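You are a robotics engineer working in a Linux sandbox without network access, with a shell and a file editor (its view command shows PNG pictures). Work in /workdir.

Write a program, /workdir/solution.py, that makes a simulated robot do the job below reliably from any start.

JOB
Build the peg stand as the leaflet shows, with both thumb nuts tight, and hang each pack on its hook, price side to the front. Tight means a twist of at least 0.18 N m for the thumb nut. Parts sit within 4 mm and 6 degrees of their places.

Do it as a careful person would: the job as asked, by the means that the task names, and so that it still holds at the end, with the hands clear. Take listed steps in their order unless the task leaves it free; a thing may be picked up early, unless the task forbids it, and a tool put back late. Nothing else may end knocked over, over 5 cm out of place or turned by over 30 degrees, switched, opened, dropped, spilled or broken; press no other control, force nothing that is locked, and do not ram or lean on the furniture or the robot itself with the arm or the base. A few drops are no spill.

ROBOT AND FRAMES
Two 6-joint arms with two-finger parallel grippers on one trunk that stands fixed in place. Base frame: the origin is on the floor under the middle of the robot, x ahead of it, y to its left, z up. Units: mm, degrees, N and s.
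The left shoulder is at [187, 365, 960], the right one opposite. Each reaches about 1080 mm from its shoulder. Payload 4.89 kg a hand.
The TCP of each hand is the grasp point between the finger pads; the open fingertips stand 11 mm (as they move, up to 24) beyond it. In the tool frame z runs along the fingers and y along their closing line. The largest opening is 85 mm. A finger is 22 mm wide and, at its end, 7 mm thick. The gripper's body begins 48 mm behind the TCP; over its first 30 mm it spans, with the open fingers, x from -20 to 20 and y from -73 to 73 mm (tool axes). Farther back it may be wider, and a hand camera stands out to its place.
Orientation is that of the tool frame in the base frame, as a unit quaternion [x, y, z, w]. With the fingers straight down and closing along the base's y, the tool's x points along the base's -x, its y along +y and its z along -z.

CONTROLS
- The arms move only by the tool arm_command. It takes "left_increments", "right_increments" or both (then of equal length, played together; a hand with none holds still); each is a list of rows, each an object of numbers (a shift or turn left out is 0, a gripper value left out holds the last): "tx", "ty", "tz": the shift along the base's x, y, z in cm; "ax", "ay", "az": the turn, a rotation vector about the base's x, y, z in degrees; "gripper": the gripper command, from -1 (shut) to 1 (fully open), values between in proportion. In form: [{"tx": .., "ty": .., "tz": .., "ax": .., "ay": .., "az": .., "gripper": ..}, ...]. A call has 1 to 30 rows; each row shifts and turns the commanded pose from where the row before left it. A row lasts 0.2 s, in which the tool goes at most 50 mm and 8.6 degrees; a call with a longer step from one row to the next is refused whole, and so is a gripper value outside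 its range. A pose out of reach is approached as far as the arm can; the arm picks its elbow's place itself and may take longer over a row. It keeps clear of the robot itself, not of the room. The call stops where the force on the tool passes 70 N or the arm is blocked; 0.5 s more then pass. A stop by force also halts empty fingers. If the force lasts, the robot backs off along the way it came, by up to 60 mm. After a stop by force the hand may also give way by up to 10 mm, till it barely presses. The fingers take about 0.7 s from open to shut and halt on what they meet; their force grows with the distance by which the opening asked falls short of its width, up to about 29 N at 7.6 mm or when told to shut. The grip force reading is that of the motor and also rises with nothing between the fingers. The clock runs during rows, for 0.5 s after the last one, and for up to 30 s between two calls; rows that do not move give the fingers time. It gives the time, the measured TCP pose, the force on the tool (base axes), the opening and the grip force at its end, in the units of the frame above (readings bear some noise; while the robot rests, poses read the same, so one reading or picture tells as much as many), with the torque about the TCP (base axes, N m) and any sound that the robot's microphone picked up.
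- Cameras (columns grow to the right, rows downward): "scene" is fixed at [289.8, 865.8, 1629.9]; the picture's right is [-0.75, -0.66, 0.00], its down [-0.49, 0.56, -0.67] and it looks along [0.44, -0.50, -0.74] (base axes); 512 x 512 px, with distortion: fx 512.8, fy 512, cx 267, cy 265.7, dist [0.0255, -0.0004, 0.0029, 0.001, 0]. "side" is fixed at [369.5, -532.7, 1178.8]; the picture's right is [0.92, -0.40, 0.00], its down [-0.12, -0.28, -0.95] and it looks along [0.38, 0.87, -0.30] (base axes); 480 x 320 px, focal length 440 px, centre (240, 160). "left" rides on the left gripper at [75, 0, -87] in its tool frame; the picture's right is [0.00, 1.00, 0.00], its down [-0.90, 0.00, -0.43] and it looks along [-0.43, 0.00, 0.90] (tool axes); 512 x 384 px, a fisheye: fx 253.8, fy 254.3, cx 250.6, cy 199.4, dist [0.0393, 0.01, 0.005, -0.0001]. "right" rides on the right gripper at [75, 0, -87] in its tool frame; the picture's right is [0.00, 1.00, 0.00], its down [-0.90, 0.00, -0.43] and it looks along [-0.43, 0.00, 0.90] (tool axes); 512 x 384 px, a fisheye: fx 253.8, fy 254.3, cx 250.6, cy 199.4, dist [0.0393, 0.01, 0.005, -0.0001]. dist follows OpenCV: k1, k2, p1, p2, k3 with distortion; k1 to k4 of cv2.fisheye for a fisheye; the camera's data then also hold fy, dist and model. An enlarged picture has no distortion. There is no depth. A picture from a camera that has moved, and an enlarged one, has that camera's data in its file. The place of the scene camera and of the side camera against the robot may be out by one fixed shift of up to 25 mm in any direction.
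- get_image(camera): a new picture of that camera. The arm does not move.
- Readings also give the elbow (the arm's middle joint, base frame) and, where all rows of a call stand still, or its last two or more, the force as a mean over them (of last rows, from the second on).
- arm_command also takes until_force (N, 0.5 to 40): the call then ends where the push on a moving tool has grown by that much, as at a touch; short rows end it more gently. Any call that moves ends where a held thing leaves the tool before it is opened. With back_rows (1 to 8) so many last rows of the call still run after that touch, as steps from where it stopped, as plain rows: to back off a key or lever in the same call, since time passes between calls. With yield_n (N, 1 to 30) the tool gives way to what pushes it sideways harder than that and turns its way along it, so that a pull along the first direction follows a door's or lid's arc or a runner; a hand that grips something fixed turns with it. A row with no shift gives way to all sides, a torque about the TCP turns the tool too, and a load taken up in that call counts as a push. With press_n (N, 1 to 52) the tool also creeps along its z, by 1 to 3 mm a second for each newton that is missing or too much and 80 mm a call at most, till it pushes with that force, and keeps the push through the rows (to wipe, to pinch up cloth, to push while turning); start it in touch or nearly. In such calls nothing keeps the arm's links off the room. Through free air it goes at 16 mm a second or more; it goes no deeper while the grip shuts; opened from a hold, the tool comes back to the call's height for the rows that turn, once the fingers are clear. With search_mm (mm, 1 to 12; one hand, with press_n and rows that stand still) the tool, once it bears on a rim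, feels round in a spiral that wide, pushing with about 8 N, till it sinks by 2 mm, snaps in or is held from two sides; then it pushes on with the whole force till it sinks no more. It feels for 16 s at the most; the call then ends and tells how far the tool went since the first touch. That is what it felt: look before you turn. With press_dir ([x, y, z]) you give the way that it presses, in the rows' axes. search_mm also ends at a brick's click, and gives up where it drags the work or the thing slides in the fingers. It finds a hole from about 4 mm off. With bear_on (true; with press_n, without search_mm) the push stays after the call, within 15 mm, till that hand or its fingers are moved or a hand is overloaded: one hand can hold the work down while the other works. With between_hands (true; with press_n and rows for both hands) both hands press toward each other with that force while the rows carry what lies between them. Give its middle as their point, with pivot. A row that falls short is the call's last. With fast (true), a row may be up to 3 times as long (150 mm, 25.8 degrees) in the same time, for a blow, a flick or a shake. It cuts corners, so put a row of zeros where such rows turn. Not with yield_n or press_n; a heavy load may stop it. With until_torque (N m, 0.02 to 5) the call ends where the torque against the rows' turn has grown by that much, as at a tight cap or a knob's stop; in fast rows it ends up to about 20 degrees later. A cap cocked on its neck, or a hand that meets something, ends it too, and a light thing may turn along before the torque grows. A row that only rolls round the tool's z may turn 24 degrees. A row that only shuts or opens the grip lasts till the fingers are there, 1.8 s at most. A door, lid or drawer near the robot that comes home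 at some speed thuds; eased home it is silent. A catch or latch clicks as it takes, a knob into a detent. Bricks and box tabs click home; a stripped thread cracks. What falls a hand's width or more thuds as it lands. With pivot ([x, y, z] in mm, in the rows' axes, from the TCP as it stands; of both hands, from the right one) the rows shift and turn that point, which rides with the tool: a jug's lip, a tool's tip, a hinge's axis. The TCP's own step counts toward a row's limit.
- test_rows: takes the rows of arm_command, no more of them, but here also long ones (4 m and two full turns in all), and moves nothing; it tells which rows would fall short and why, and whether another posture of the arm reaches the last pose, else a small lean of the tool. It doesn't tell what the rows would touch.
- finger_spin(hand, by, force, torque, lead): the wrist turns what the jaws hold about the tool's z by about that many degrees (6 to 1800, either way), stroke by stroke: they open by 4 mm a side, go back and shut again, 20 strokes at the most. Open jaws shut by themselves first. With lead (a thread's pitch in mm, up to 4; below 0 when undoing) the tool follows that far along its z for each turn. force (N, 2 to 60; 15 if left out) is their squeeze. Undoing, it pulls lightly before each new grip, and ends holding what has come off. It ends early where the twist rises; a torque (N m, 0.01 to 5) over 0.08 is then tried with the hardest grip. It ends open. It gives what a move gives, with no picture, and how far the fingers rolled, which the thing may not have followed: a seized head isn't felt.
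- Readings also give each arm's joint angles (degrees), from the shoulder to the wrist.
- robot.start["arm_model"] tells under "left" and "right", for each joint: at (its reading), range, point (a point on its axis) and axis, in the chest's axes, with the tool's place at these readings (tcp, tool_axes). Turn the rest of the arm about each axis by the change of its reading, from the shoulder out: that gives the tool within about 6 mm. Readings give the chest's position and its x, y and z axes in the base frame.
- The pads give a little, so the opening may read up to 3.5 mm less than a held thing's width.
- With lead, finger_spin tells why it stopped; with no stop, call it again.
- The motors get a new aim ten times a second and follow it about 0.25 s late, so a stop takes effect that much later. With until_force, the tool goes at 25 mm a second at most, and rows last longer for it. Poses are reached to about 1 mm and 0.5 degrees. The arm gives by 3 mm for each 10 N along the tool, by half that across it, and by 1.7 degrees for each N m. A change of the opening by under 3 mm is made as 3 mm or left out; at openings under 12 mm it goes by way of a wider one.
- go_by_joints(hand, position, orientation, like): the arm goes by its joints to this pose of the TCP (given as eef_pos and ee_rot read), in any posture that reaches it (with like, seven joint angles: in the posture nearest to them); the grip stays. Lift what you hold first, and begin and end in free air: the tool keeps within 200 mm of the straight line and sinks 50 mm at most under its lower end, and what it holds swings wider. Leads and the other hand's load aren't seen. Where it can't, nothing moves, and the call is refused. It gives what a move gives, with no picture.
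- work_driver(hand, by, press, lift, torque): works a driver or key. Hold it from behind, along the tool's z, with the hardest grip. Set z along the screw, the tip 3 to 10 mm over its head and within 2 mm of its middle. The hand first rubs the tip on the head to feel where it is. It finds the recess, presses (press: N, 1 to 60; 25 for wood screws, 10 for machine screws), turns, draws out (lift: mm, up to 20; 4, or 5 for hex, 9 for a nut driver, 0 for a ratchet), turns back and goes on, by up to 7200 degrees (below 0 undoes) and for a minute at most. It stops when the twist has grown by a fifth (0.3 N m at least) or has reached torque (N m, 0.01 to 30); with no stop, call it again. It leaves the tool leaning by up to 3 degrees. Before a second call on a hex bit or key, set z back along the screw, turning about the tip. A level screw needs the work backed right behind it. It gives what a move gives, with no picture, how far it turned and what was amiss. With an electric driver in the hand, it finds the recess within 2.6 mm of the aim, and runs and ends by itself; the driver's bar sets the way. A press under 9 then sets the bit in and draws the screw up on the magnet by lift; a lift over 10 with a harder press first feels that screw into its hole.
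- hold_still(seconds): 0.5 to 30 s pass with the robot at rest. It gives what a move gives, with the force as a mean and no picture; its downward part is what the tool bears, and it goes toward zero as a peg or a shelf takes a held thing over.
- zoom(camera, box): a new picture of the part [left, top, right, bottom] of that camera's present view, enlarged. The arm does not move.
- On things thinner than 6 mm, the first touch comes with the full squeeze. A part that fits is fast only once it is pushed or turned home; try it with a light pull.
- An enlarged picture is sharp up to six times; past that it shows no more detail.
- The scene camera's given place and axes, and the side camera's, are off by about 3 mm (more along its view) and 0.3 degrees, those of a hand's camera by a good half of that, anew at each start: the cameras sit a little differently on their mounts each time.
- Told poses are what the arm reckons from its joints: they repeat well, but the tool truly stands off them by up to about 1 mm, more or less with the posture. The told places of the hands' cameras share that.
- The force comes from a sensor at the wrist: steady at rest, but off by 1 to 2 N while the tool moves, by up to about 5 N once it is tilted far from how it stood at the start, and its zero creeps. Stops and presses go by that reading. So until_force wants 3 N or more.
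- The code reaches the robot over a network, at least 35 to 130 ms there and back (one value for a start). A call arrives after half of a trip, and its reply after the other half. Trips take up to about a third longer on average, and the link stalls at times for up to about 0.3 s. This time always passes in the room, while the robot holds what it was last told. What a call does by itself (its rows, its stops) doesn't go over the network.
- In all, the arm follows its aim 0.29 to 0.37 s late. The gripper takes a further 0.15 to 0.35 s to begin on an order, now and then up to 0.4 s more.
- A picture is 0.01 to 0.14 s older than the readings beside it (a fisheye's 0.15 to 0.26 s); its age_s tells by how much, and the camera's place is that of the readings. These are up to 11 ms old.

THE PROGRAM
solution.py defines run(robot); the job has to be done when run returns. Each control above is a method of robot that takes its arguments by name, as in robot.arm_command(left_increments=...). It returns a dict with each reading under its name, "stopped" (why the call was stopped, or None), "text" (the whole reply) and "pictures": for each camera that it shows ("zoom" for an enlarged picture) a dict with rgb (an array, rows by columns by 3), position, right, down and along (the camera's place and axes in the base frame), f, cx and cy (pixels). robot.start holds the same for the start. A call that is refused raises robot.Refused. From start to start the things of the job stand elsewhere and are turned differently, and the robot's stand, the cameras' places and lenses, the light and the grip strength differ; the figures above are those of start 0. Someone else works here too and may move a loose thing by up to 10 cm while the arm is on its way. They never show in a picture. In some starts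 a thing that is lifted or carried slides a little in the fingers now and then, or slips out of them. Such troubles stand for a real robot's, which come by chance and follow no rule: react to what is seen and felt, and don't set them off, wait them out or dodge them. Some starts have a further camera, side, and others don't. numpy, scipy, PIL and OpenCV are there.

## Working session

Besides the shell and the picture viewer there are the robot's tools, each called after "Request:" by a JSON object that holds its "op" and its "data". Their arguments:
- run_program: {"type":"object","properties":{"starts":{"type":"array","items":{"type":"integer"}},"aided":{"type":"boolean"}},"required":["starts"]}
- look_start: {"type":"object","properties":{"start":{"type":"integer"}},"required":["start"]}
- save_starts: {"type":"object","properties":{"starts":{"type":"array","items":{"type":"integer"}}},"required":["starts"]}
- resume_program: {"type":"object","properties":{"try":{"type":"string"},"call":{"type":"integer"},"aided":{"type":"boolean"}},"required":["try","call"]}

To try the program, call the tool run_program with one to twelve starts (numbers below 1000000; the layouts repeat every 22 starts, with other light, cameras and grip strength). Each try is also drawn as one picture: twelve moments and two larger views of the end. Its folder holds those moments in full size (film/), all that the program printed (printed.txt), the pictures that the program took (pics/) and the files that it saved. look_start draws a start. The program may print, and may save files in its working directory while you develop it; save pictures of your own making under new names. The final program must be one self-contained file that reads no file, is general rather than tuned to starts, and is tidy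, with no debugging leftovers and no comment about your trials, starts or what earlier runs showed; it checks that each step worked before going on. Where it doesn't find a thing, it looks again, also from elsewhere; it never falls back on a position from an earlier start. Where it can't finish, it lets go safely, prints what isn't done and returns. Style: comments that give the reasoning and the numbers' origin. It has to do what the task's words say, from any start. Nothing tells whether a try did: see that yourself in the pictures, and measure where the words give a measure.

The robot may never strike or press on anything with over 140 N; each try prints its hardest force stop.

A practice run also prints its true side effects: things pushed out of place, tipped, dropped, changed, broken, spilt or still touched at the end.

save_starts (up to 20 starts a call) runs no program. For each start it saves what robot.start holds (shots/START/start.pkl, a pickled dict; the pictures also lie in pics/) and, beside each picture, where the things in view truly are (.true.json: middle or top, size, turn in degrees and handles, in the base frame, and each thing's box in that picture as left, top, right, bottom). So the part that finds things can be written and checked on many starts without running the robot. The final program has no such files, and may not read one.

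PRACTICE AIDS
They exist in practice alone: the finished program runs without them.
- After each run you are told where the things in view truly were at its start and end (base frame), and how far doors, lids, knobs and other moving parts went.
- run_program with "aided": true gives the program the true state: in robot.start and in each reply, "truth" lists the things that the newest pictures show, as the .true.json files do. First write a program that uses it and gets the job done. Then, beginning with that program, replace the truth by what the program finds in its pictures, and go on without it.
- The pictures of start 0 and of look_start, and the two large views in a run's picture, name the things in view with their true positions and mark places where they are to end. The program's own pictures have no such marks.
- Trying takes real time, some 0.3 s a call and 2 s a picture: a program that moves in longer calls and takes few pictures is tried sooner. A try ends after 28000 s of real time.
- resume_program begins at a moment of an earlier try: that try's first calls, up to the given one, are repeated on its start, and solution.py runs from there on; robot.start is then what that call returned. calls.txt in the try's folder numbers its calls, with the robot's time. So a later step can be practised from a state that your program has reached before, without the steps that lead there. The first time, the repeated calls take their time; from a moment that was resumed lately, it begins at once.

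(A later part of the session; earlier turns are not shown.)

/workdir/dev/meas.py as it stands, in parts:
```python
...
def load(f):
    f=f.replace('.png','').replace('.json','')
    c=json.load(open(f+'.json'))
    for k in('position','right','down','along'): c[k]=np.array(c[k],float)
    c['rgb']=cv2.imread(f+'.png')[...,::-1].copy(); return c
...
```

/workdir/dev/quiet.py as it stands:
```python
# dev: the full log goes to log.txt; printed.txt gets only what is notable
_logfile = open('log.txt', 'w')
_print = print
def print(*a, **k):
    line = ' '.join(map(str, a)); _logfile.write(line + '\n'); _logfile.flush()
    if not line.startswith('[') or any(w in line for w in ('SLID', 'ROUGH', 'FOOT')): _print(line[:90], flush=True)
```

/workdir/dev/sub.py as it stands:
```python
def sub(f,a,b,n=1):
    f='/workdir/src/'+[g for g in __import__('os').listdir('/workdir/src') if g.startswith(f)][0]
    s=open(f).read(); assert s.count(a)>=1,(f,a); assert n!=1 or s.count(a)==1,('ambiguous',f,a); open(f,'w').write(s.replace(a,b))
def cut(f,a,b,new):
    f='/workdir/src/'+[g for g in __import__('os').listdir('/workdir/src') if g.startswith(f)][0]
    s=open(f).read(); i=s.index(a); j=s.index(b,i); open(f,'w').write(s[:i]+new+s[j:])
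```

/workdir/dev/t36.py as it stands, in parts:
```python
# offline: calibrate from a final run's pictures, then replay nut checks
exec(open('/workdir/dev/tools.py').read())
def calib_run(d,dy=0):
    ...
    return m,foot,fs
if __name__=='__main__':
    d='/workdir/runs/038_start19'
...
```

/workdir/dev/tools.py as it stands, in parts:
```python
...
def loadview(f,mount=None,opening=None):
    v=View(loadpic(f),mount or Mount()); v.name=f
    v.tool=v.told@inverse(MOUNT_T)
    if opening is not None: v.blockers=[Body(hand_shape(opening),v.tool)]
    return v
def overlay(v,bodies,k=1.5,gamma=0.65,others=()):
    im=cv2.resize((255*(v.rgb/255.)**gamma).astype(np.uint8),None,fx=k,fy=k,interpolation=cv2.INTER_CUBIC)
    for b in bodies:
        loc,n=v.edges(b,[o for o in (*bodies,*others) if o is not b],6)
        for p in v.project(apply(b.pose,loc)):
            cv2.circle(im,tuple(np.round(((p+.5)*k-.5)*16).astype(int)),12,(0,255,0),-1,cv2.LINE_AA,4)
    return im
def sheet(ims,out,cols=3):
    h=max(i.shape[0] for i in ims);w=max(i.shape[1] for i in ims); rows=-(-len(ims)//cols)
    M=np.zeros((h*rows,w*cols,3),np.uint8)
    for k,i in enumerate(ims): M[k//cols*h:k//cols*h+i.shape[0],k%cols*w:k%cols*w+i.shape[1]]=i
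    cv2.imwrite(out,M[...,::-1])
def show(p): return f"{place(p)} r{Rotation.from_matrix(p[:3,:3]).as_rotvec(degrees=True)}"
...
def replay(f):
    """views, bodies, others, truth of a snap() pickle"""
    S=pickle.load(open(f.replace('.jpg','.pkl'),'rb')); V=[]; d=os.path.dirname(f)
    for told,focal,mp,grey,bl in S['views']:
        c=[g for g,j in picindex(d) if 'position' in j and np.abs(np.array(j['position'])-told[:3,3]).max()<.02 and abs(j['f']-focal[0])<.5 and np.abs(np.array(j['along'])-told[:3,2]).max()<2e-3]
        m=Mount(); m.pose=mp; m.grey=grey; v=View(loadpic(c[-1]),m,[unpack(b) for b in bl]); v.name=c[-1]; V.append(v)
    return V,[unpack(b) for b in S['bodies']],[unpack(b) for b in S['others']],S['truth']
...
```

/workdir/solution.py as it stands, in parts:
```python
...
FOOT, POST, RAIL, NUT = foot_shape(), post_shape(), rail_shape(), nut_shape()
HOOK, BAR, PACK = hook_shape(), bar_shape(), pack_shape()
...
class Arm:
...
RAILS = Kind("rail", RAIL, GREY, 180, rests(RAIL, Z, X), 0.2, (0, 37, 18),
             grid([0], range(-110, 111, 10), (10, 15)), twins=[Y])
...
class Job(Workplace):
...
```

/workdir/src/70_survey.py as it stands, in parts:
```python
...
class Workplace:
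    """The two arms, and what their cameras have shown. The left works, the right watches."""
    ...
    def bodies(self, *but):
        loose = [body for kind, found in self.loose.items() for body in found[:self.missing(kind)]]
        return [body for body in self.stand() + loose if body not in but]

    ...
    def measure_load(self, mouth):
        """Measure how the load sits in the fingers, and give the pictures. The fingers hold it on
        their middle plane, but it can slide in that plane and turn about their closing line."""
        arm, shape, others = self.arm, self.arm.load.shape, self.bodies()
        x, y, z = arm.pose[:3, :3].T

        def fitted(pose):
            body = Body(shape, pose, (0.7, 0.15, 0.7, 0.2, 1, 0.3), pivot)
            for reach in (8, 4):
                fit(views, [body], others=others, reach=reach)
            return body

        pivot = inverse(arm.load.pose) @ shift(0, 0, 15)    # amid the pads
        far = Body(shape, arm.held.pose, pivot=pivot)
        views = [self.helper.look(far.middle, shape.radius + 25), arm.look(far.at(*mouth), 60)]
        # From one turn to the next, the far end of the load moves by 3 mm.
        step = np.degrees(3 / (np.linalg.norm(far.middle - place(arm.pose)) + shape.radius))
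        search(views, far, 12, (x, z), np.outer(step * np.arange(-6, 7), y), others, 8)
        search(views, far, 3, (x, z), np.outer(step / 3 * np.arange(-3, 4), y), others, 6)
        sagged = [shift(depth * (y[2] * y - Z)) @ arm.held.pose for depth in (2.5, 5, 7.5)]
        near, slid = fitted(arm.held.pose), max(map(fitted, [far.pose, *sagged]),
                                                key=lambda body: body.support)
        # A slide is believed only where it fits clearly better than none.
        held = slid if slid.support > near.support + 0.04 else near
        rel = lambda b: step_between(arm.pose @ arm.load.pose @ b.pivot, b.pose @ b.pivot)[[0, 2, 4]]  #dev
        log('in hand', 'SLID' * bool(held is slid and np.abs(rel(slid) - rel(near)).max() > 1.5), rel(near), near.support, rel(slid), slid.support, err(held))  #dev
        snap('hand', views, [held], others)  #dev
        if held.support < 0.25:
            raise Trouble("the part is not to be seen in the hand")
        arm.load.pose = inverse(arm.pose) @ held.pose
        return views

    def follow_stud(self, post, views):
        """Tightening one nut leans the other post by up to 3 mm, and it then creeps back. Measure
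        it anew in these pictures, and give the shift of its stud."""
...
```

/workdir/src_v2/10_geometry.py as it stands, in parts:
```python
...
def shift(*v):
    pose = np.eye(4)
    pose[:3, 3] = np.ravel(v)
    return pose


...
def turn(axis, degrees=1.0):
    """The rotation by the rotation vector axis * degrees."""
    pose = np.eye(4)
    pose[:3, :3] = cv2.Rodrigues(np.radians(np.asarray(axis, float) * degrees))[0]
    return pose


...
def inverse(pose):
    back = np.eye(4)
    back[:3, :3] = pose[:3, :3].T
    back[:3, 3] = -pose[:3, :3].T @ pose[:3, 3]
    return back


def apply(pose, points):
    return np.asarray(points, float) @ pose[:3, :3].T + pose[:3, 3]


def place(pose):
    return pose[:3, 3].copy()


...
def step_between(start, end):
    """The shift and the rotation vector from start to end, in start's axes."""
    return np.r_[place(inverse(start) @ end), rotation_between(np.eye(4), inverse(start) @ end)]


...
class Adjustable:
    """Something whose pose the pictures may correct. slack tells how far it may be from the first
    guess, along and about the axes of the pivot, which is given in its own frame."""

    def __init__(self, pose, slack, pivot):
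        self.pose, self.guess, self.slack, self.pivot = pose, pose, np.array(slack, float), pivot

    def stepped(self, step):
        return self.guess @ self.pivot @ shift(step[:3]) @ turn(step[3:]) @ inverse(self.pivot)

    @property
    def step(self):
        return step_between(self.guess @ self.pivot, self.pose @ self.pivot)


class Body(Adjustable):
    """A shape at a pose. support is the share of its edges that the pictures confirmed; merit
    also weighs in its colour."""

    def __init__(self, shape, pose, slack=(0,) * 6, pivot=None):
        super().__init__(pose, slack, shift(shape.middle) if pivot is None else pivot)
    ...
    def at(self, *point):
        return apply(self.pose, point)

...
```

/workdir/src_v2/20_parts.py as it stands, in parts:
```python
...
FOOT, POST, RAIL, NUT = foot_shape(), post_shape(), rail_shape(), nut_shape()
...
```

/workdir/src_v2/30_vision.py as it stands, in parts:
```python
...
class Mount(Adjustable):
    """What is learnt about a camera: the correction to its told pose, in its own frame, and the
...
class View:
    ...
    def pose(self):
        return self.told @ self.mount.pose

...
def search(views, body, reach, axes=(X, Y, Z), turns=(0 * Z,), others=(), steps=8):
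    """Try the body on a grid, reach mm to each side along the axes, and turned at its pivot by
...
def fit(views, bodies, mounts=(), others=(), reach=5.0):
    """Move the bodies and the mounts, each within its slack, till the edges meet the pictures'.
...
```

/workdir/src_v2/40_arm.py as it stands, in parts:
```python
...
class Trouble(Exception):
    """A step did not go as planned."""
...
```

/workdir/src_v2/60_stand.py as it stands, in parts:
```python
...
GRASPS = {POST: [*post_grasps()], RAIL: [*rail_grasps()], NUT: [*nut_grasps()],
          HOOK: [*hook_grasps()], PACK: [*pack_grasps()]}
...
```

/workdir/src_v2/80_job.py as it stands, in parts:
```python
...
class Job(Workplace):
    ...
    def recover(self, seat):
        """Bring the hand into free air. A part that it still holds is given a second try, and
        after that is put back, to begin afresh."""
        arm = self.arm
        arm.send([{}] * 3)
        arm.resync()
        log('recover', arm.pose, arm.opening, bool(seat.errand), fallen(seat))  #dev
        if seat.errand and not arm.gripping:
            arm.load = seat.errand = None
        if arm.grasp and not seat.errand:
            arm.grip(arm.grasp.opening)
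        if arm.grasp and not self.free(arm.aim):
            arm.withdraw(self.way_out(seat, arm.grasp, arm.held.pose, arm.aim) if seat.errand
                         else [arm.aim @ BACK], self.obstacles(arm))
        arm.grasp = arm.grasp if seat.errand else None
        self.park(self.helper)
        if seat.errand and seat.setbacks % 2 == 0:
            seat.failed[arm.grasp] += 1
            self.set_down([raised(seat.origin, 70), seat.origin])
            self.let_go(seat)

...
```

```bash
cd /workdir && grep -B8 -A6 "left the tool" runs/032_start55/log.txt | grep -v "settle\|stock" | cut -c1-220 | head -60; ls dev; grep -h "SLID" runs/03*/log.txt | cut -c1-200
```

```text
[309 710s] check left hook True [ 0.  -0.1  1.  -0.1 -0.5  0.1] [826.6 444.2 944. ] m0.63 s0.73 t1/2 err[ 0.6 -0.8  1. ]
[309 710s] checkpoint
[313 720s] examined hook [861.5 669.8 783.3] m0.45 s0.46 t0/1 err[ 0.5 -0.2  2.3]
[313 720s] plan  1 44.97 0 [860.4 369.4 951.1]r[0.  0.  0.1] 
[315 725s] hover 0.38 [861.2 669.9 783.6] m0.00 s0.42 t1/1 err[ 0.2 -0.1  2.6]
[318 732s] gripped 2.50 [890.6 669.4 819.6]r[-127.2  126.9    1.2]
[320 737s] STOP stopped in row 5 (left hand): the held thing left the tool; the commanded pose is now the measured one
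[320 737s] SOUND heard: thud
middle hook: a move stopped in row 5 (left hand): the held thing left the tool; the commanded pose is now the measured one
[321 739s] recover [ 842.9  593.3 1031.9]r[-127.3  126.9    1.3] 0.00 True [([861, 745, 781], -90.0, 1), ([824, 672, 755], 169.0, 90), ([826, 445, 943], -90.0, 2)]
[322 740s] checkpoint
build.sh
drops.py
exp.py
inject.py
kin.py
kin_test.py
lib0.py
log.py
meas.py
ov.py
quiet.py
res.sh
sub.py
t1.py
t10.py
t11.py
t12.py
t13.py
t14.py
t15.py
t16.py
t17.py
t18.py
t19.py
t2.py
t20.py
t21.py
t22.py
t23.py
t24.py
t25.py
t26.py
t27.py
t28.py
t29.py
t3.py
t30.py
t31.py
t32.py
t33.py
t34.py
t35.py
t36.py
t4.py
t5.py
t6.py
t7.py
t8.py
t9.py
tools.py
[450 1197s] in hand SLID [ 0.3 -0.3  0.5] 0.40 [ 1.8 -0.4 -4. ] 0.48 [ 825.2  296.2 1003.7] m0.00 s0.48 t4/1 err[ 0.2  1.2 -0.3]
[481 1202s] in hand SLID [-0.3 -1.3 -0.2] 0.48 [-0.8  1.3 -1.6] 0.52 [ 826.5  293.7 1004.9] m0.00 s0.52 t2/1 err[-1.5 -1.3 -0.1]
[704 1921s] in hand SLID [ 0.3 -1.1  0.3] 0.56 [-0.7  3.3  3.4] 0.73 [758.3 294.  891.4] m0.00 s0.73 t3/4 err[0.3 1.  1.4]
```

```bash
cd /workdir && cat dev/sub.py; python3 - <<'E'
exec(open('/workdir/dev/sub.py').read())
sub('70','''        def fitted(pose):
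            body = Body(shape, pose, (0.7, 0.15, 0.7, 0.2, 1, 0.3), pivot)
            for reach in (8, 4):
                fit(views, [body], others=others, reach=reach)
            return body

        pivot = inverse(arm.load.pose) @ shift(0, 0, 15)    # amid the pads
        far = Body(shape, arm.held.pose, pivot=pivot)
        views = [self.helper.look(far.middle, shape.radius + 25), arm.look(far.at(*mouth), 60)]
        # From one turn to the next, the far end of the load moves by 3 mm.
        step = np.degrees(3 / (np.linalg.norm(far.middle - place(arm.pose)) + shape.radius))
        search(views, far, 12, (x, z), np.outer(step * np.arange(-6, 7), y), others, 8)
        search(views, far, 3, (x, z), np.outer(step / 3 * np.arange(-3, 4), y), others, 6)
        sagged = [shift(depth * (y[2] * y - Z)) @ arm.held.pose for depth in (2.5, 5, 7.5)]
        near, slid = fitted(arm.held.pose), max(map(fitted, [far.pose, *sagged]),
                                                key=lambda body: body.support)
''','''        def pinched(pose):
            """The load in this pose, free to turn about the middle of the pads."""
            return Body(shape, pose, (0.7, 0.15, 0.7, 0.2, 1, 0.3),
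                        inverse(pose) @ arm.pose @ shift(0, 0, 15))

        def fitted(pose):
            body = pinched(pose)
            for reach in (8, 4):
                fit(views, [body], others=others, reach=reach)
            return body

        held = arm.held
        views = [self.helper.look(held.middle, shape.radius + 25), arm.look(held.at(*mouth), 60)]
        # A long part that was moved at the last moment may be held anywhere along it.
        spans = np.ptp(apply(arm.load.pose, shape.skin)[:, 0]) // 64
        far = [pinched(shift(24 * span * x) @ held.pose) for span in np.arange(-spans, spans + 1)]
        # From one turn to the next, the far end of the load moves by 3 mm.
        step = np.degrees(3 / (np.linalg.norm(held.middle - place(arm.pose)) + shape.radius))
        far = sorted(far, key=lambda body: -search(
            views, body, 12, (x, z), np.outer(step * np.arange(-6, 7), y), others, 8))[:3]
        for body in far:
            search(views, body, 3, (x, z), np.outer(step / 3 * np.arange(-3, 4), y), others, 6)
        sagged = [shift(depth * (y[2] * y - Z)) @ held.pose for depth in (2.5, 5, 7.5)]
        near, slid = fitted(held.pose), max(map(fitted, [body.pose for body in far] + sagged),
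                                            key=lambda body: body.support)
''')
E
cat > dev/t37.py <<'E'
# offline: the real measure_load on recorded in-hand snaps, with made-up offsets of the prior
import sys,time
exec(open('/workdir/dev/tools.py').read())
class FA:
    def __init__(s,pose,load,view): s.pose,s.load,s.v=pose,load,view
    held=property(lambda s:Body(s.load.shape,s.pose@s.load.pose))
    def look(s,*a): return s.v
def run_ml(V,tool,body_pose,shape,O):
    w=Workplace.__new__(Workplace); w.arm=FA(tool,Body(shape,inverse(tool)@body_pose),V[1]); w.helper=FA(None,None,V[0]); w.bodies=lambda *a:O
    try: w.measure_load((0,0,0))
    except Trouble as e: return None
    return w.arm.held
LOG=[]
def log(*a): LOG.append(a)
if __name__=='__main__':
    rng=np.random.default_rng(0); n=0
    for f in sorted(glob.glob('/workdir/runs/03[2-6]*/o*_hand.pkl')):
        S=pickle.load(open(f,'rb')); 
        if S['bodies'][0][0]!=sys.argv[1]: continue
        try: V,(b,),O,T=replay(f)
        except Exception as e: print(f,e); continue
        tool=V[1].blockers[0].pose; x=tool[:3,0]; L=np.ptp(apply(inverse(tool)@b.pose,b.shape.skin)[:,0])
        if L<64: continue
        out=[]
        for off in (0,rng.uniform(-1,1)*(12+24*(L//64))*0.9,rng.choice([-1,1])*75*(L>250)+rng.uniform(-9,9)):
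            t=time.time(); r=run_ml(V,tool,shift(off*x)@b.pose,b.shape,O)
            out.append(f"off {off:5.0f} -> "+('none' if r is None else f"{np.linalg.norm(r.middle-b.middle):5.1f} near {LOG[-1][3]:.2f} slid {LOG[-1][5]:.2f}")+f" {time.time()-t:.1f}s")
        print(f[14:-4],int(L),' | '.join(out),flush=True)
E
(OMP_NUM_THREADS=1 timeout 280 python3 dev/t37.py rail > /tmp/a.txt 2>&1 &) ; for k in post hook pack; do OMP_NUM_THREADS=1 timeout 90 python3 dev/t37.py $k; done; cat /tmp/a.txt
```

```text
def sub(f,a,b,n=1):
    f='/workdir/src/'+[g for g in __import__('os').listdir('/workdir/src') if g.startswith(f)][0]
    s=open(f).read(); assert s.count(a)>=1,(f,a); assert n!=1 or s.count(a)==1,('ambiguous',f,a); open(f,'w').write(s.replace(a,b))
def cut(f,a,b,new):
    f='/workdir/src/'+[g for g in __import__('os').listdir('/workdir/src') if g.startswith(f)][0]
    s=open(f).read(); i=s.index(a); j=s.index(b,i); open(f,'w').write(s[:i]+new+s[j:])
034_start74/o0141_hand 195 off     0 ->   0.1 near 0.68 slid 0.69 1.1s | off    21 ->   0.2 near 0.46 slid 0.68 1.0s | off    -8 ->   0.2 near 0.61 slid 0.68 0.9s
034_start74/o0144_hand 195 off     0 ->   0.0 near 0.69 slid 0.68 1.0s | off   -73 ->   0.1 near 0.30 slid 0.69 0.8s | off     6 ->   0.1 near 0.56 slid 0.68 0.9s
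032_start44/o0440_hand 74 off     0 ->   0.2 near 0.74 slid 0.75 1.1s | off     9 ->   0.3 near 0.55 slid 0.74 1.0s | off    -8 ->   0.4 near 0.54 slid 0.70 1.0s
032_start44/o0443_hand 74 off     0 ->   0.1 near 0.77 slid 0.77 1.1s | off   -31 ->   0.3 near 0.46 slid 0.76 0.9s | off     6 ->   0.3 near 0.76 slid 0.77 1.0s
032_start44/o0447_hand 74 off     0 ->   0.1 near 0.77 slid 0.77 1.2s | off    27 ->   0.1 near 0.40 slid 0.76 1.0s | off     4 ->   0.5 near 0.75 slid 0.76 1.0s
032_start44/o0470_hand 92 off     0 ->   0.0 near 0.63 slid 0.64 1.0s | off     3 ->   0.0 near 0.63 slid 0.65 1.0s | off     8 ->   0.0 near 0.28 slid 0.63 0.9s
032_start44/o0473_hand 93 off     0 ->   0.0 near 0.67 slid 0.68 1.1s | off    20 ->   0.1 near 0.33 slid 0.68 0.9s | off     6 ->   0.1 near 0.46 slid 0.67 0.9s
032_start44/o0477_hand 92 off     0 ->   0.1 near 0.66 slid 0.66 1.1s | off   -30 ->   0.1 near 0.20 slid 0.66 0.9s | off     4 ->   0.1 near 0.64 slid 0.65 1.0s
032_start45/o0425_hand 110 off     0 ->   0.1 near 0.72 slid 0.72 1.0s | off   -21 ->   0.1 near 0.39 slid 0.72 0.9s | off     1 ->   0.1 near 0.72 slid 0.72 1.0s
032_start45/o0428_hand 110 off     0 ->   0.0 near 0.73 slid 0.73 1.0s | off   -13 ->   0.1 near 0.37 slid 0.73 0.9s | off    -1 ->   0.1 near 0.74 slid 0.73 0.9s
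032_start45/o0432_hand 110 off     0 ->   0.0 near 0.67 slid 0.67 1.1s | off   -31 ->   0.1 near 0.21 slid 0.67 0.9s | off     3 ->   0.0 near 0.68 slid 0.67 1.0s
032_start45/o0469_hand 110 off     0 ->   0.1 near 0.76 slid 0.76 1.1s | off    10 ->   0.1 near 0.52 slid 0.76 1.0s | off     2 ->   0.0 near 0.76 slid 0.76 0.9s
032_start45/o0472_hand 110 off     0 ->   0.0 near 0.75 slid 0.75 1.0s | off    -8 ->   0.0 near 0.51 slid 0.75 0.9s | off     9 ->   0.1 near 0.49 slid 0.75 0.9s
032_start45/o0476_hand 110 off     0 ->   0.0 near 0.72 slid 0.72 1.0s | off    12 ->   0.2 near 0.52 slid 0.72 1.0s | off     3 ->   0.1 near 0.71 slid 0.72 1.1s
032_start49/o0378_hand 89 off     0 ->   0.1 near 0.71 slid 0.72 1.1s | off    12 ->   0.1 near 0.34 slid 0.72 1.1s | off    -7 ->   0.1 near 0.72 slid 0.71 0.9s
032_start49/o0381_hand 89 off     0 ->   0.0 near 0.73 slid 0.73 1.5s | off    14 ->   0.0 near 0.33 slid 0.73 1.2s | off     0 ->   0.0 near 0.73 slid 0.73 1.3s
032_start49/o0385_hand 89 off     0 ->   0.0 near 0.73 slid 0.73 1.2s | off   -12 ->   0.0 near 0.24 slid 0.73 1.1s | off     7 ->   0.0 near 0.33 slid 0.73 1.0s
032_start49/o0408_hand 74 off     0 ->   0.0 near 0.74 slid 0.73 1.2s | off    28 ->   0.4 near 0.38 slid 0.72 1.1s | off    -3 ->   0.3 near 0.72 slid 0.73 1.2s
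032_start49/o0411_hand 74 off     0 ->   0.0 near 0.78 slid 0.78 1.2s | off     5 ->   0.4 near 0.58 slid 0.77 1.0s | off     2 ->   0.3 near 0.78 slid 0.79 1.0s
032_start49/o0415_hand 75 off     0 ->   0.1 near 0.75 slid 0.76 1.5s | off   -11 ->   0.2 near 0.53 slid 0.76 1.4s | off    -2 ->   0.2 near 0.74 slid 0.75 1.6s
032_start50/o0425_hand 110 off     0 ->   0.0 near 0.73 slid 0.73 1.7s | off    25 ->   0.0 near 0.34 slid 0.73 1.3s | off     2 ->   0.0 near 0.73 slid 0.73 1.4s
032_start50/o0428_hand 110 off     0 ->   0.0 near 0.71 slid 0.72 1.6s | off   -27 ->   0.0 near 0.33 slid 0.71 1.1s | off     6 ->   0.0 near 0.43 slid 0.71 1.0s
032_start50/o0432_hand 110 off     0 ->   0.0 near 0.69 slid 0.69 1.3s | off    19 ->   0.1 near 0.44 slid 0.69 0.9s | off     7 ->   0.1 near 0.42 slid 0.69 1.0s
032_start54/o0476_hand 75 off     0 ->   0.1 near 0.70 slid 0.69 1.5s | off   -29 ->   0.1 near 0.47 slid 0.69 1.3s | off    -3 ->   0.4 near 0.69 slid 0.69 1.0s
032_start54/o0479_hand 75 off     0 ->   0.0 near 0.74 slid 0.74 1.1s | off   -23 ->   0.1 near 0.47 slid 0.74 1.0s | off     5 ->   0.4 near 0.74 slid 0.74 1.3s
032_start54/o0483_hand 75 off     0 ->   0.1 near 0.72 slid 0.74 1.7s | off   -17 ->  17.9 near 0.52 slid 0.54 1.2s | off    -8 ->   0.3 near 0.50 slid 0.74 1.1s
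032_start55/o0445_hand 88 off     0 ->   0.1 near 0.75 slid 0.75 1.0s | off    -6 ->   0.1 near 0.75 slid 0.75 0.9s | off    -7 ->   0.1 near 0.55 slid 0.75 0.9s
032_start55/o0448_hand 88 off     0 ->   0.1 near 0.77 slid 0.77 1.1s | off     5 ->   0.1 near 0.77 slid 0.77 0.9s | off    -4 ->   0.1 near 0.77 slid 0.77 1.0s
032_start44/o0121_hand 279 off     0 ->   0.2 near 0.68 slid 0.68 2.2s | off    27 ->   0.3 near 0.48 slid 0.68 1.7s | off    67 ->   0.2 near 0.43 slid 0.68 1.7s
032_start44/o0124_hand 279 off     0 ->   0.2 near 0.69 slid 0.69 2.0s | off   -94 ->   0.2 near 0.41 slid 0.69 1.8s | off   -69 ->   0.3 near 0.50 slid 0.69 1.9s
032_start45/o0125_hand 279 off     0 ->   0.2 near 0.70 slid 0.69 2.4s | off    80 ->   0.9 near 0.50 slid 0.69 1.9s | off    79 ->   0.7 near 0.51 slid 0.69 1.5s
032_start45/o0128_hand 279 off     0 ->   0.1 near 0.72 slid 0.72 1.9s | off     8 ->   0.3 near 0.59 slid 0.72 1.7s | off    83 ->   0.1 near 0.47 slid 0.72 1.6s
032_start49/o0122_hand 279 off     0 ->   0.2 near 0.65 slid 0.65 1.9s | off    61 ->   0.5 near 0.45 slid 0.65 1.7s | off    81 ->   0.4 near 0.44 slid 0.66 1.6s
032_start49/o0125_hand 279 off     0 ->   0.1 near 0.70 slid 0.71 2.0s | off   -91 ->   0.1 near 0.32 slid 0.70 1.6s | off   -71 ->   0.2 near 0.43 slid 0.70 1.7s
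032_start50/o0155_hand 279 off     0 ->   0.1 near 0.68 slid 0.68 1.7s | off   -63 ->   0.1 near 0.49 slid 0.68 1.6s | off   -74 ->   0.3 near 0.49 slid 0.68 1.7s
032_start50/o0158_hand 279 off     0 ->   0.0 near 0.71 slid 0.72 1.8s | off   -39 ->   0.1 near 0.48 slid 0.71 1.6s | off    74 ->   0.0 near 0.45 slid 0.71 1.5s
032_start54/o0151_hand 279 off     0 ->   0.2 near 0.62 slid 0.62 1.7s | off   -92 ->   0.2 near 0.27 slid 0.62 1.7s | off   -72 ->   0.2 near 0.36 slid 0.62 1.8s
032_start54/o0154_hand 279 off     0 ->   0.1 near 0.65 slid 0.65 1.9s | off    29 ->   0.0 near 0.43 slid 0.65 1.9s | off   -73 ->   0.0 near 0.39 slid 0.65 1.8s
032_start55/o0122_hand 279 off     0 ->   0.2 near 0.72 slid 0.71 2.0s | off   -23 ->   0.4 near 0.51 slid 0.72 2.6s | off   -66 ->   0.4 near 0.44 slid 0.71 2.2s
032_start55/o0125_hand 279 off     0 ->   0.0 near 0.75 slid 0.75 2.3s | off    36 ->   0.0 near 0.50 slid 0.75 2.4s | off    78 ->   0.1 near 0.56 slid 0.75 2.2s
033_start46/o0121_hand 279 off     0 ->   0.1 near 0.72 slid 0.72 2.0s | off    37 ->   0.5 near 0.47 slid 0.72 1.7s | off    68 ->   0.1 near 0.45 slid 0.71 1.7s
033_start46/o0124_hand 279 off     0 ->   0.1 near 0.75 slid 0.74 1.9s | off    43 ->   0.1 near 0.49 slid 0.74 1.9s | off   -75 ->   0.2 near 0.52 slid 0.74 1.9s
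033_start47/o0121_hand 279 off     0 ->   0.4 near 0.69 slid 0.69 1.8s | off   -37 ->   0.4 near 0.47 slid 0.69 1.7s | off   -68 ->   0.4 near 0.50 slid 0.68 1.7s
033_start47/o0124_hand 279 off     0 ->   0.2 near 0.72 slid 0.72 1.8s | off    84 ->   0.2 near 0.43 slid 0.72 1.7s | off   -78 ->   0.3 near 0.46 slid 0.72 1.7s
033_start48/o0122_hand 279 off     0 ->   0.3 near 0.74 slid 0.75 1.9s | off    14 ->   0.7 near 0.55 slid 0.75 1.8s | off   -73 ->   0.6 near 0.54 slid 0.74 1.7s
033_start48/o0125_hand 279 off     0 ->   0.1 near 0.77 slid 0.77 1.9s | off   -32 ->   0.2 near 0.51 slid 0.77 1.7s | off   -77 ->   0.2 near 0.53 slid 0.77 2.4s
```

```bash
cd /workdir && cat > dev/t38.py <<'E'
__name__='x'
exec(open('/workdir/dev/t36.py').read()); exec(open('/workdir/dev/t37.py').read())
d='/workdir/runs/039_start89'
m,foot,fs=calib_run(d); print(show(foot.pose),foot.support,show(m.pose))
stand=[Body(FOOT,foot.pose)]+[Body(POST,foot.pose@shift(0,y,6)) for y in (130,-130)]
ims=[]
for h,a,b in (('150','151','152'),('150','154','155'),('164','165','166')):
    mh=Mount(); own=loadview(f'{d}/pics/{b}_zoom.png',m,6); hand=own.blockers[0]
    hv=loadview(f'{d}/pics/{h}_zoom.png',mh,85); hv.blockers.append(hand)
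    for r in (8,4): fit([hv],stand,[mh],[],r)
    v=loadview(f'{d}/pics/{a}_zoom.png',mh,85); v.blockers.append(hand)
    g=GRASPS[RAIL][0]; tool=own.tool
    r=run_ml([v,own],tool,tool@inverse(g.pose),RAIL,stand)
    print(a,LOG[-1][:6], r and show(r.pose))
    if r: ims+=[overlay(v,[r],k=1),overlay(own,[r],k=1)]
sheet(ims,'/tmp/m1.png',3)
E
OMP_NUM_THREADS=1 python3 dev/t38.py
```

```text
[859.43 369.44 747.55] r[-0.01  0.01 -0.  ] 0.6679612517924419 [-0.98 -0.08  5.26] r[-0.07 -0.13  0.05]
151 ('in hand', 'SLID', array([-0.09, -0.22, -0.81]), np.float64(0.448244901557771), array([82.66,  1.09, -1.49]), np.float64(0.6882115082055715)) [858.9  452.54 993.97] r[-0.92 -0.06  0.22]
154 ('in hand', 'SLID', array([ 0.15,  0.49, -0.68]), np.float64(0.4705458165793022), array([82.22,  1.03, -1.45]), np.float64(0.6747711308411112)) [860.06 451.95 973.06] r[-0.82  0.08 -0.25]
165 ('in hand', 'SLID', array([ 0.74, -0.45, -0.13]), np.float64(0.23169463186110537), array([97.1 , -8.08,  6.98]), np.float64(0.3309808201113087)) [ 859.38  466.08 1014.25] r[ 6.9   0.13 -0.3 ]
```

View /tmp/m1.png

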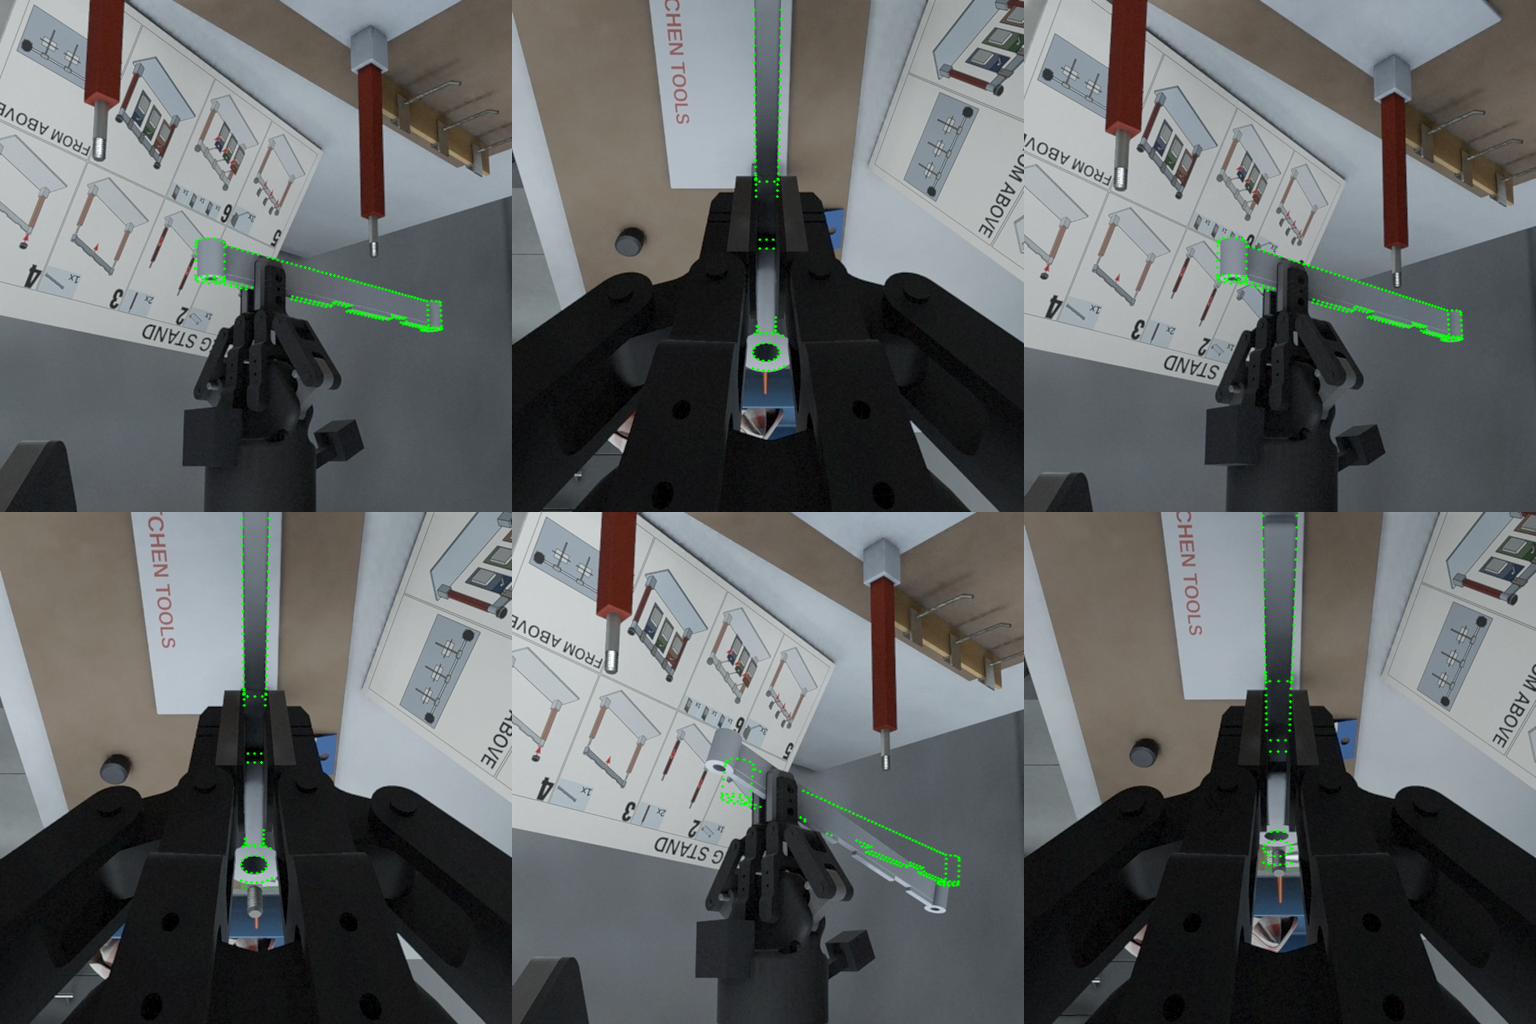

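```bash
cd /workdir && sed -n 1,140p src/10_geometry*
```

```text
"""Build the peg stand and hang the packs on it.

The left hand does the work; the right one only lends its camera. Nothing is taken from fixed
positions: the foot is found by its outline, a survey of the board about it finds the loose parts,
and the leaflet gives the order of the packs. The stand is then built seat by seat (posts, rail,
thumb nuts, hooks, packs), each in the same way:

1. measure the part from two sides, and once more right before the fingers close on it;
2. measure how it sits in the fingers, with both hands' cameras, since it may slide;
3. bring it in by feel, with a few newtons, and let it go;
4. measure it in its seat.

Where a step fails, the hand is freed, the board is surveyed anew, and the part is taken as it
then lies, if need be by way of laying it down and taking it again.
"""

import collections
import contextlib
import copy
import functools
import itertools

import cv2
import numpy as np
from scipy.spatial.transform import Rotation


# ----------------------------------------------------------------------------------------------
# Geometry. Lengths are in mm, angles in degrees, and a pose is a 4 x 4 matrix.
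# ----------------------------------------------------------------------------------------------

X, Y, Z = np.eye(3)


def unit(v):
    v = np.asarray(v, float)
    return v / np.linalg.norm(v)


def shift(*v):
    pose = np.eye(4)
    pose[:3, 3] = np.ravel(v)
    return pose


def raised(pose, height):
    return shift(0, 0, height) @ pose


def turn(axis, degrees=1.0):
    """The rotation by the rotation vector axis * degrees."""
    pose = np.eye(4)
    pose[:3, :3] = cv2.Rodrigues(np.radians(np.asarray(axis, float) * degrees))[0]
    return pose


def frame(origin, z, y):
    """The pose at origin whose z is as given and whose y is as near to the given one as may be."""
    z = unit(z)
    y = unit(y - np.dot(y, z) * z)
    pose = shift(origin)
    pose[:3, :3] = np.column_stack([np.cross(y, z), y, z])
    return pose


def inverse(pose):
    back = np.eye(4)
    back[:3, :3] = pose[:3, :3].T
    back[:3, 3] = -pose[:3, :3].T @ pose[:3, 3]
    return back


def apply(pose, points):
    return np.asarray(points, float) @ pose[:3, :3].T + pose[:3, 3]


def place(pose):
    return pose[:3, 3].copy()


def axis_of(pose, index):
    return pose[:3, index].copy()


def rotation_between(start, end):
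    """The rotation vector, in base axes and degrees, that turns start's axes into end's."""
    return Rotation.from_matrix(end[:3, :3] @ start[:3, :3].T).as_rotvec(degrees=True)


def angle_between(a, b):
    return np.degrees(np.arccos(np.clip(np.dot(unit(a), unit(b)), -1, 1)))


def distance(a, b):
    return np.linalg.norm(place(a) - place(b))


def step_between(start, end):
    """The shift and the rotation vector from start to end, in start's axes."""
    return np.r_[place(inverse(start) @ end), rotation_between(np.eye(4), inverse(start) @ end)]


def heading(vector):
    return np.degrees(np.arctan2(vector[1], vector[0]))


def grid(*axes):
    return np.array(list(itertools.product(*axes)), float)


class Solid:
    """A box, or a cylinder along its own z, given by its pose and half sizes."""

    def __init__(self, pose, half, round_=False):
        self.pose, self.back = pose, inverse(pose)
        self.half, self.round = np.asarray(half, float), round_

    def depth(self, points):
        """How far the points lie outside (negative: inside)."""
        local = apply(self.back, points)
        if self.round:
            out = np.stack([np.hypot(local[..., 0], local[..., 1]) - self.half[0],
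                            np.abs(local[..., 2]) - self.half[2]], axis=-1)
        else:
            out = np.abs(local) - self.half
        return np.linalg.norm(np.maximum(out, 0), axis=-1) + np.minimum(out.max(axis=-1), 0)

    def hides(self, points, eye, grow):
        """Which lines from the points to the eye pass through the solid, grown by some mm."""
        start = apply(self.back, points)
        way = apply(self.back, eye) - start
        way[np.abs(way) < 1e-9] = 1e-9
        half = self.half + grow
        ends = (-half - start) / way, (half - start) / way
        enter, leave = np.minimum(*ends).max(axis=1), np.maximum(*ends).min(axis=1)
        if self.round:
            a = (way[:, :2] ** 2).sum(axis=1)
            b = (way[:, :2] * start[:, :2]).sum(axis=1)
            square = b * b - a * ((start[:, :2] ** 2).sum(axis=1) - half[0] ** 2)
            root = np.sqrt(np.maximum(square, 0))
```

```bash
cd /workdir && python3 - <<'E'
exec(open('/workdir/dev/sub.py').read())
cut('70','''        arm, shape, others = self.arm, self.arm.load.shape, self.bodies()
''','''        # A slide is believed only''','''        arm, held, others = self.arm, self.arm.held, self.bodies()
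        shape, pads, (x, y, z) = held.shape, arm.pose @ shift(0, 0, 15), arm.pose[:3, :3].T

        def pinched(pose):
            return Body(shape, pose, (0.7, 0.15, 0.7, 0.2, 1, 0.3), inverse(pose) @ pads)

        def fitted(pose):
            body = pinched(pose)
            for reach in (8, 4):
                fit(views, [body], others=others, reach=reach)
            return body

        views = [self.helper.look(held.middle, shape.radius + 25), arm.look(held.at(*mouth), 60)]
        # From one turn to the next, the far end of the load moves by 3 mm.
        step = np.degrees(3 / (np.linalg.norm(held.middle - place(arm.pose)) + shape.radius))
        # One search spans 24 mm and 13 turns. A long part needs more of them: it swings at a
        # touch, and if it was moved at the last moment it may be held almost anywhere along it.
        length = np.ptp(apply(arm.load.pose, shape.skin)[:, 0])
        far = [pinched(pads @ turn(Y, swing) @ shift(slide * X) @ inverse(pads) @ held.pose)
               for slide in multiples(24, 0.38 * length) for swing in multiples(13 * step, 20)]
        far = sorted(far, key=lambda body: -search(
            views, body, 12, (x, z), np.outer(step * np.arange(-6, 7), y), others, 8))[:3]
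        for body in far:
            search(views, body, 3, (x, z), np.outer(step / 3 * np.arange(-3, 4), y), others, 6)
        sagged = [shift(depth * (y[2] * y - Z)) @ held.pose for depth in (2.5, 5, 7.5)]
        near, slid = fitted(held.pose), max(map(fitted, [body.pose for body in far] + sagged),
                                            key=lambda body: body.support)
''')
sub('70','''        arm.load.pose = inverse(arm.pose) @ held.pose
        return views
''','''        arm.load.pose = inverse(arm.pose) @ held.pose
        if arm.askew:
            raise Trouble("the part sits askew in the fingers")
        return views
''')
sub('10','''class Solid:
''','''def multiples(step, limit):
    """The multiples of step from -limit to limit."""
    return step * np.arange(-(limit // step), limit // step + 1)


class Solid:
''')
sub('40','''    @property
    def hand(self):
''','''    @property
    def askew(self):
        """Whether the load is so far from where it was to be held that the hand, in making up for
        that, would leave the room that was planned for it."""
        off = step_between(np.eye(4), self.load.pose @ self.grasp.pose)
        return np.linalg.norm(off[:3]) > 20 or np.linalg.norm(off[3:]) > 10

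    @property
    def hand(self):
''')
sub('80','''        """Bring the hand into free air. A part that it still holds is given a second try, and
        after that is put back, to begin afresh."""''','''        """Bring the hand into free air. A part that it still holds well is given a second try;
        otherwise it is put back, to begin afresh."""''')
sub('80','if seat.errand and seat.setbacks % 2 == 0:','if seat.errand and (arm.askew or seat.setbacks % 2 == 0):')
E
python3 - <<'E'
s=open('/workdir/dev/t37.py').read()
s=s.replace("    def look(s,*a): return s.v\n","    askew=False\n    def look(s,*a): return s.v\n")
i=s.index("if __name__")
s=s[:i]+'''if __name__=='__main__':
    rng=np.random.default_rng(0); n=0; bad=0; worst=0; T0=time.time()
    fs=[f for f in sorted(glob.glob('/workdir/runs/03[2-6]*/o*_hand.pkl')) if pickle.load(open(f,'rb'))['bodies'][0][0]==sys.argv[1]]
    for f in fs[::int(sys.argv[2])]:
        try: V,(b,),O,T=replay(f)
        except Exception as e: print(f,e); continue
        tool=V[1].blockers[0].pose; x=tool[:3,0]; L=np.ptp(apply(inverse(tool)@b.pose,b.shape.skin)[:,0]); pads=tool@shift(0,0,15)
        for off,sw in ((0,0),(rng.uniform(-1,1)*(8+24*(L//64)),rng.uniform(-18,18))):
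            r=run_ml(V,tool,pads@turn(Y,sw)@shift(off,0,0)@inverse(pads)@b.pose,b.shape,O); n+=1
            e=99 if r is None else np.linalg.norm(apply(r.pose,b.shape.skin)-apply(b.pose,b.shape.skin),axis=1).max()
            if off==0: worst=max(worst,e)
            if e>2: bad+=1; print(f[14:-4],int(L),f"off {off:.0f} swing {sw:.0f} -> err {e:.1f} near {LOG[-1][3]:.2f} slid {LOG[-1][5]:.2f}",flush=True)
    print(sys.argv[1],'cases',n,'bad',bad,'worst unshifted',round(worst,1),'s each',round((time.time()-T0)/n,1))
'''
open('/workdir/dev/t37.py','w').write(s)
E
export OMP_NUM_THREADS=1; (timeout 330 python3 dev/t37.py rail 2; timeout 200 python3 dev/t37.py post 2) > /tmp/a.txt 2>&1 & python3 dev/t38.py; timeout 300 python3 dev/t37.py pack 2; wait; cat /tmp/a.txt
```

```text
[859.43 369.44 747.55] r[-0.01  0.01 -0.  ] 0.6679612517924419 [-0.98 -0.08  5.26] r[-0.07 -0.13  0.05]
151 ('in hand', 'SLID', array([-0.09, -0.22, -0.81]), np.float64(0.44824490155776475), array([82.66,  1.09, -1.49]), np.float64(0.6882115082056011)) [858.9  452.54 993.97] r[-0.92 -0.06  0.22]
154 ('in hand', 'SLID', array([ 0.15,  0.49, -0.68]), np.float64(0.4705458165793022), array([82.22,  1.03, -1.45]), np.float64(0.6747711308411305)) [860.06 451.95 973.06] r[-0.82  0.08 -0.25]
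165 ('in hand', 'SLID', array([ 0.74, -0.45, -0.13]), np.float64(0.23169463186111303), array([ 77.53, -25.03,  16.66]), np.float64(0.7141027067961927)) [ 859.26  450.64 1019.18] r[16.58  0.07 -0.31]
032_start45/o0425_hand 110 off 23 swing -17 -> err 9.1 near 0.27 slid 0.45
032_start55/o0475_hand 75 off -27 swing 12 -> err 25.8 near 0.43 slid 0.53
032_start55/o0508_hand 90 off 24 swing -16 -> err 2.5 near 0.29 slid 0.53
033_start48/o0519_hand 110 off 8 swing 18 -> err 24.1 near 0.38 slid 0.51
033_start51/o0639_hand 109 off 0 swing 0 -> err 2.1 near 0.54 slid 0.61
033_start51/o0662_hand 56 off -6 swing 17 -> err 2.8 near 0.47 slid 0.74
034_start68/o0716_hand 87 off 7 swing -17 -> err 2.7 near 0.34 slid 0.51
034_start72/o0673_hand 110 off 14 swing -17 -> err 10.7 near 0.23 slid 0.42
034_start74/o0651_hand 110 off 22 swing -16 -> err 12.8 near 0.26 slid 0.40
pack cases 150 bad 9 worst unshifted 2.1 s each 1.2
032_start45/o0125_hand 279 off -95 swing -17 -> err 42.2 near 0.17 slid 0.47
032_start49/o0122_hand 279 off 65 swing 15 -> err 20.5 near 0.28 slid 0.48
032_start55/o0122_hand 279 off 66 swing -18 -> err 32.9 near 0.34 slid 0.43
033_start46/o0121_hand 279 off 74 swing -17 -> err 159.9 near 0.27 slid 0.54
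034_start67/o0165_hand 279 off -98 swing -14 -> err 52.6 near 0.20 slid 0.46
034_start74/o0218_hand 279 off 103 swing 17 -> err 149.9 near 0.29 slid 0.42
rail cases 28 bad 6 worst unshifted 0.4 s each 3.7
032_start45/o0098_hand 15 off 2 swing 8 -> err 2.8 near 0.27 slid 0.62
033_start47/o0094_hand 15 off 3 swing -4 -> err 2.1 near 0.60 slid 0.59
033_start51/o0094_hand 16 off 7 swing -5 -> err 8.4 near 0.56 slid 0.60
034_start68/o0126_hand 15 off -4 swing 4 -> err 3.3 near 0.52 slid 0.59
034_start72/o0094_hand 16 off 5 swing -9 -> err 2.5 near 0.41 slid 0.70
post cases 56 bad 5 worst unshifted 0.5 s each 1.2
```

```bash
cd /workdir && cat > dev/inject2.py <<'E'
# dev: off-centre rail grips, no tightening, and an error at the end so that this build never counts
DROP_CHANCE = {POST: 0.3, RAIL: 0.4, NUT: 0.35, HOOK: 0.33, PACK: 0.45}
DEV_LIMIT = 4200
_OFF = {'by': None, 'done': False}
_take2, _move2, _feel2, _grip2 = Job.take, Arm.move, Arm.feel, Arm.grip
def _aside(self, stops):
    return [s @ shift(_OFF['by'], 0, 0) for s in stops] if _OFF['by'] and self.grasp and self.side == 'left' else stops
def _take_off_centre(self, seat, body, views):
    rng = np.random.default_rng(int(_time.time() * 1000) % 2**31 + 5)
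    by = None
    if seat.kind is RAILS and not _OFF['done']:
        _OFF['done'] = True
        if rng.random() < 0.6:
            by = _OFF['by'] = rng.choice([-1, 1]) * rng.uniform(12, 95); print('INJECTED off-centre', round(by))
    try: _take2(self, seat, body, views)
    finally: _OFF['by'] = None
    if by: self.arm.load.pose = inverse(self.arm.grasp.pose)
def _grip_ends_offset(self, opening):
    _OFF['by'] = None
    return _grip2(self, opening)
Job.take, Arm.grip = _take_off_centre, _grip_ends_offset
Arm.move = lambda self, *stops, **k: _move2(self, *_aside(self, stops), **k)
Arm.feel = lambda self, *stops, **k: _feel2(self, *_aside(self, stops), **k)
Job.tighten = lambda self, seat: None
_run2 = run
def run(robot):
    _run2(robot)
    raise RuntimeError('dev build ended')
E
cat dev/build.sh; dev/build.sh dev dev/quiet.py dev/inject.py dev/inject2.py && python3 -c "import ast;ast.parse(open('solution.py').read())" && tail -5 solution.py
```

```text
#!/bin/bash
# build.sh final | dev [extra files]   (lines ending in #dev are dropped from the final build)
cd /workdir
if [ "$1" = final ]; then cat src/*.py | grep -v '#dev$' > solution.py; else shift; cat src/*.py dev/log.py "$@" > solution.py; fi
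python3 -m py_compile solution.py && rm -rf __pycache__
Job.tighten = lambda self, seat: None
_run2 = run
def run(robot):
    _run2(robot)
    raise RuntimeError('dev build ended')
```

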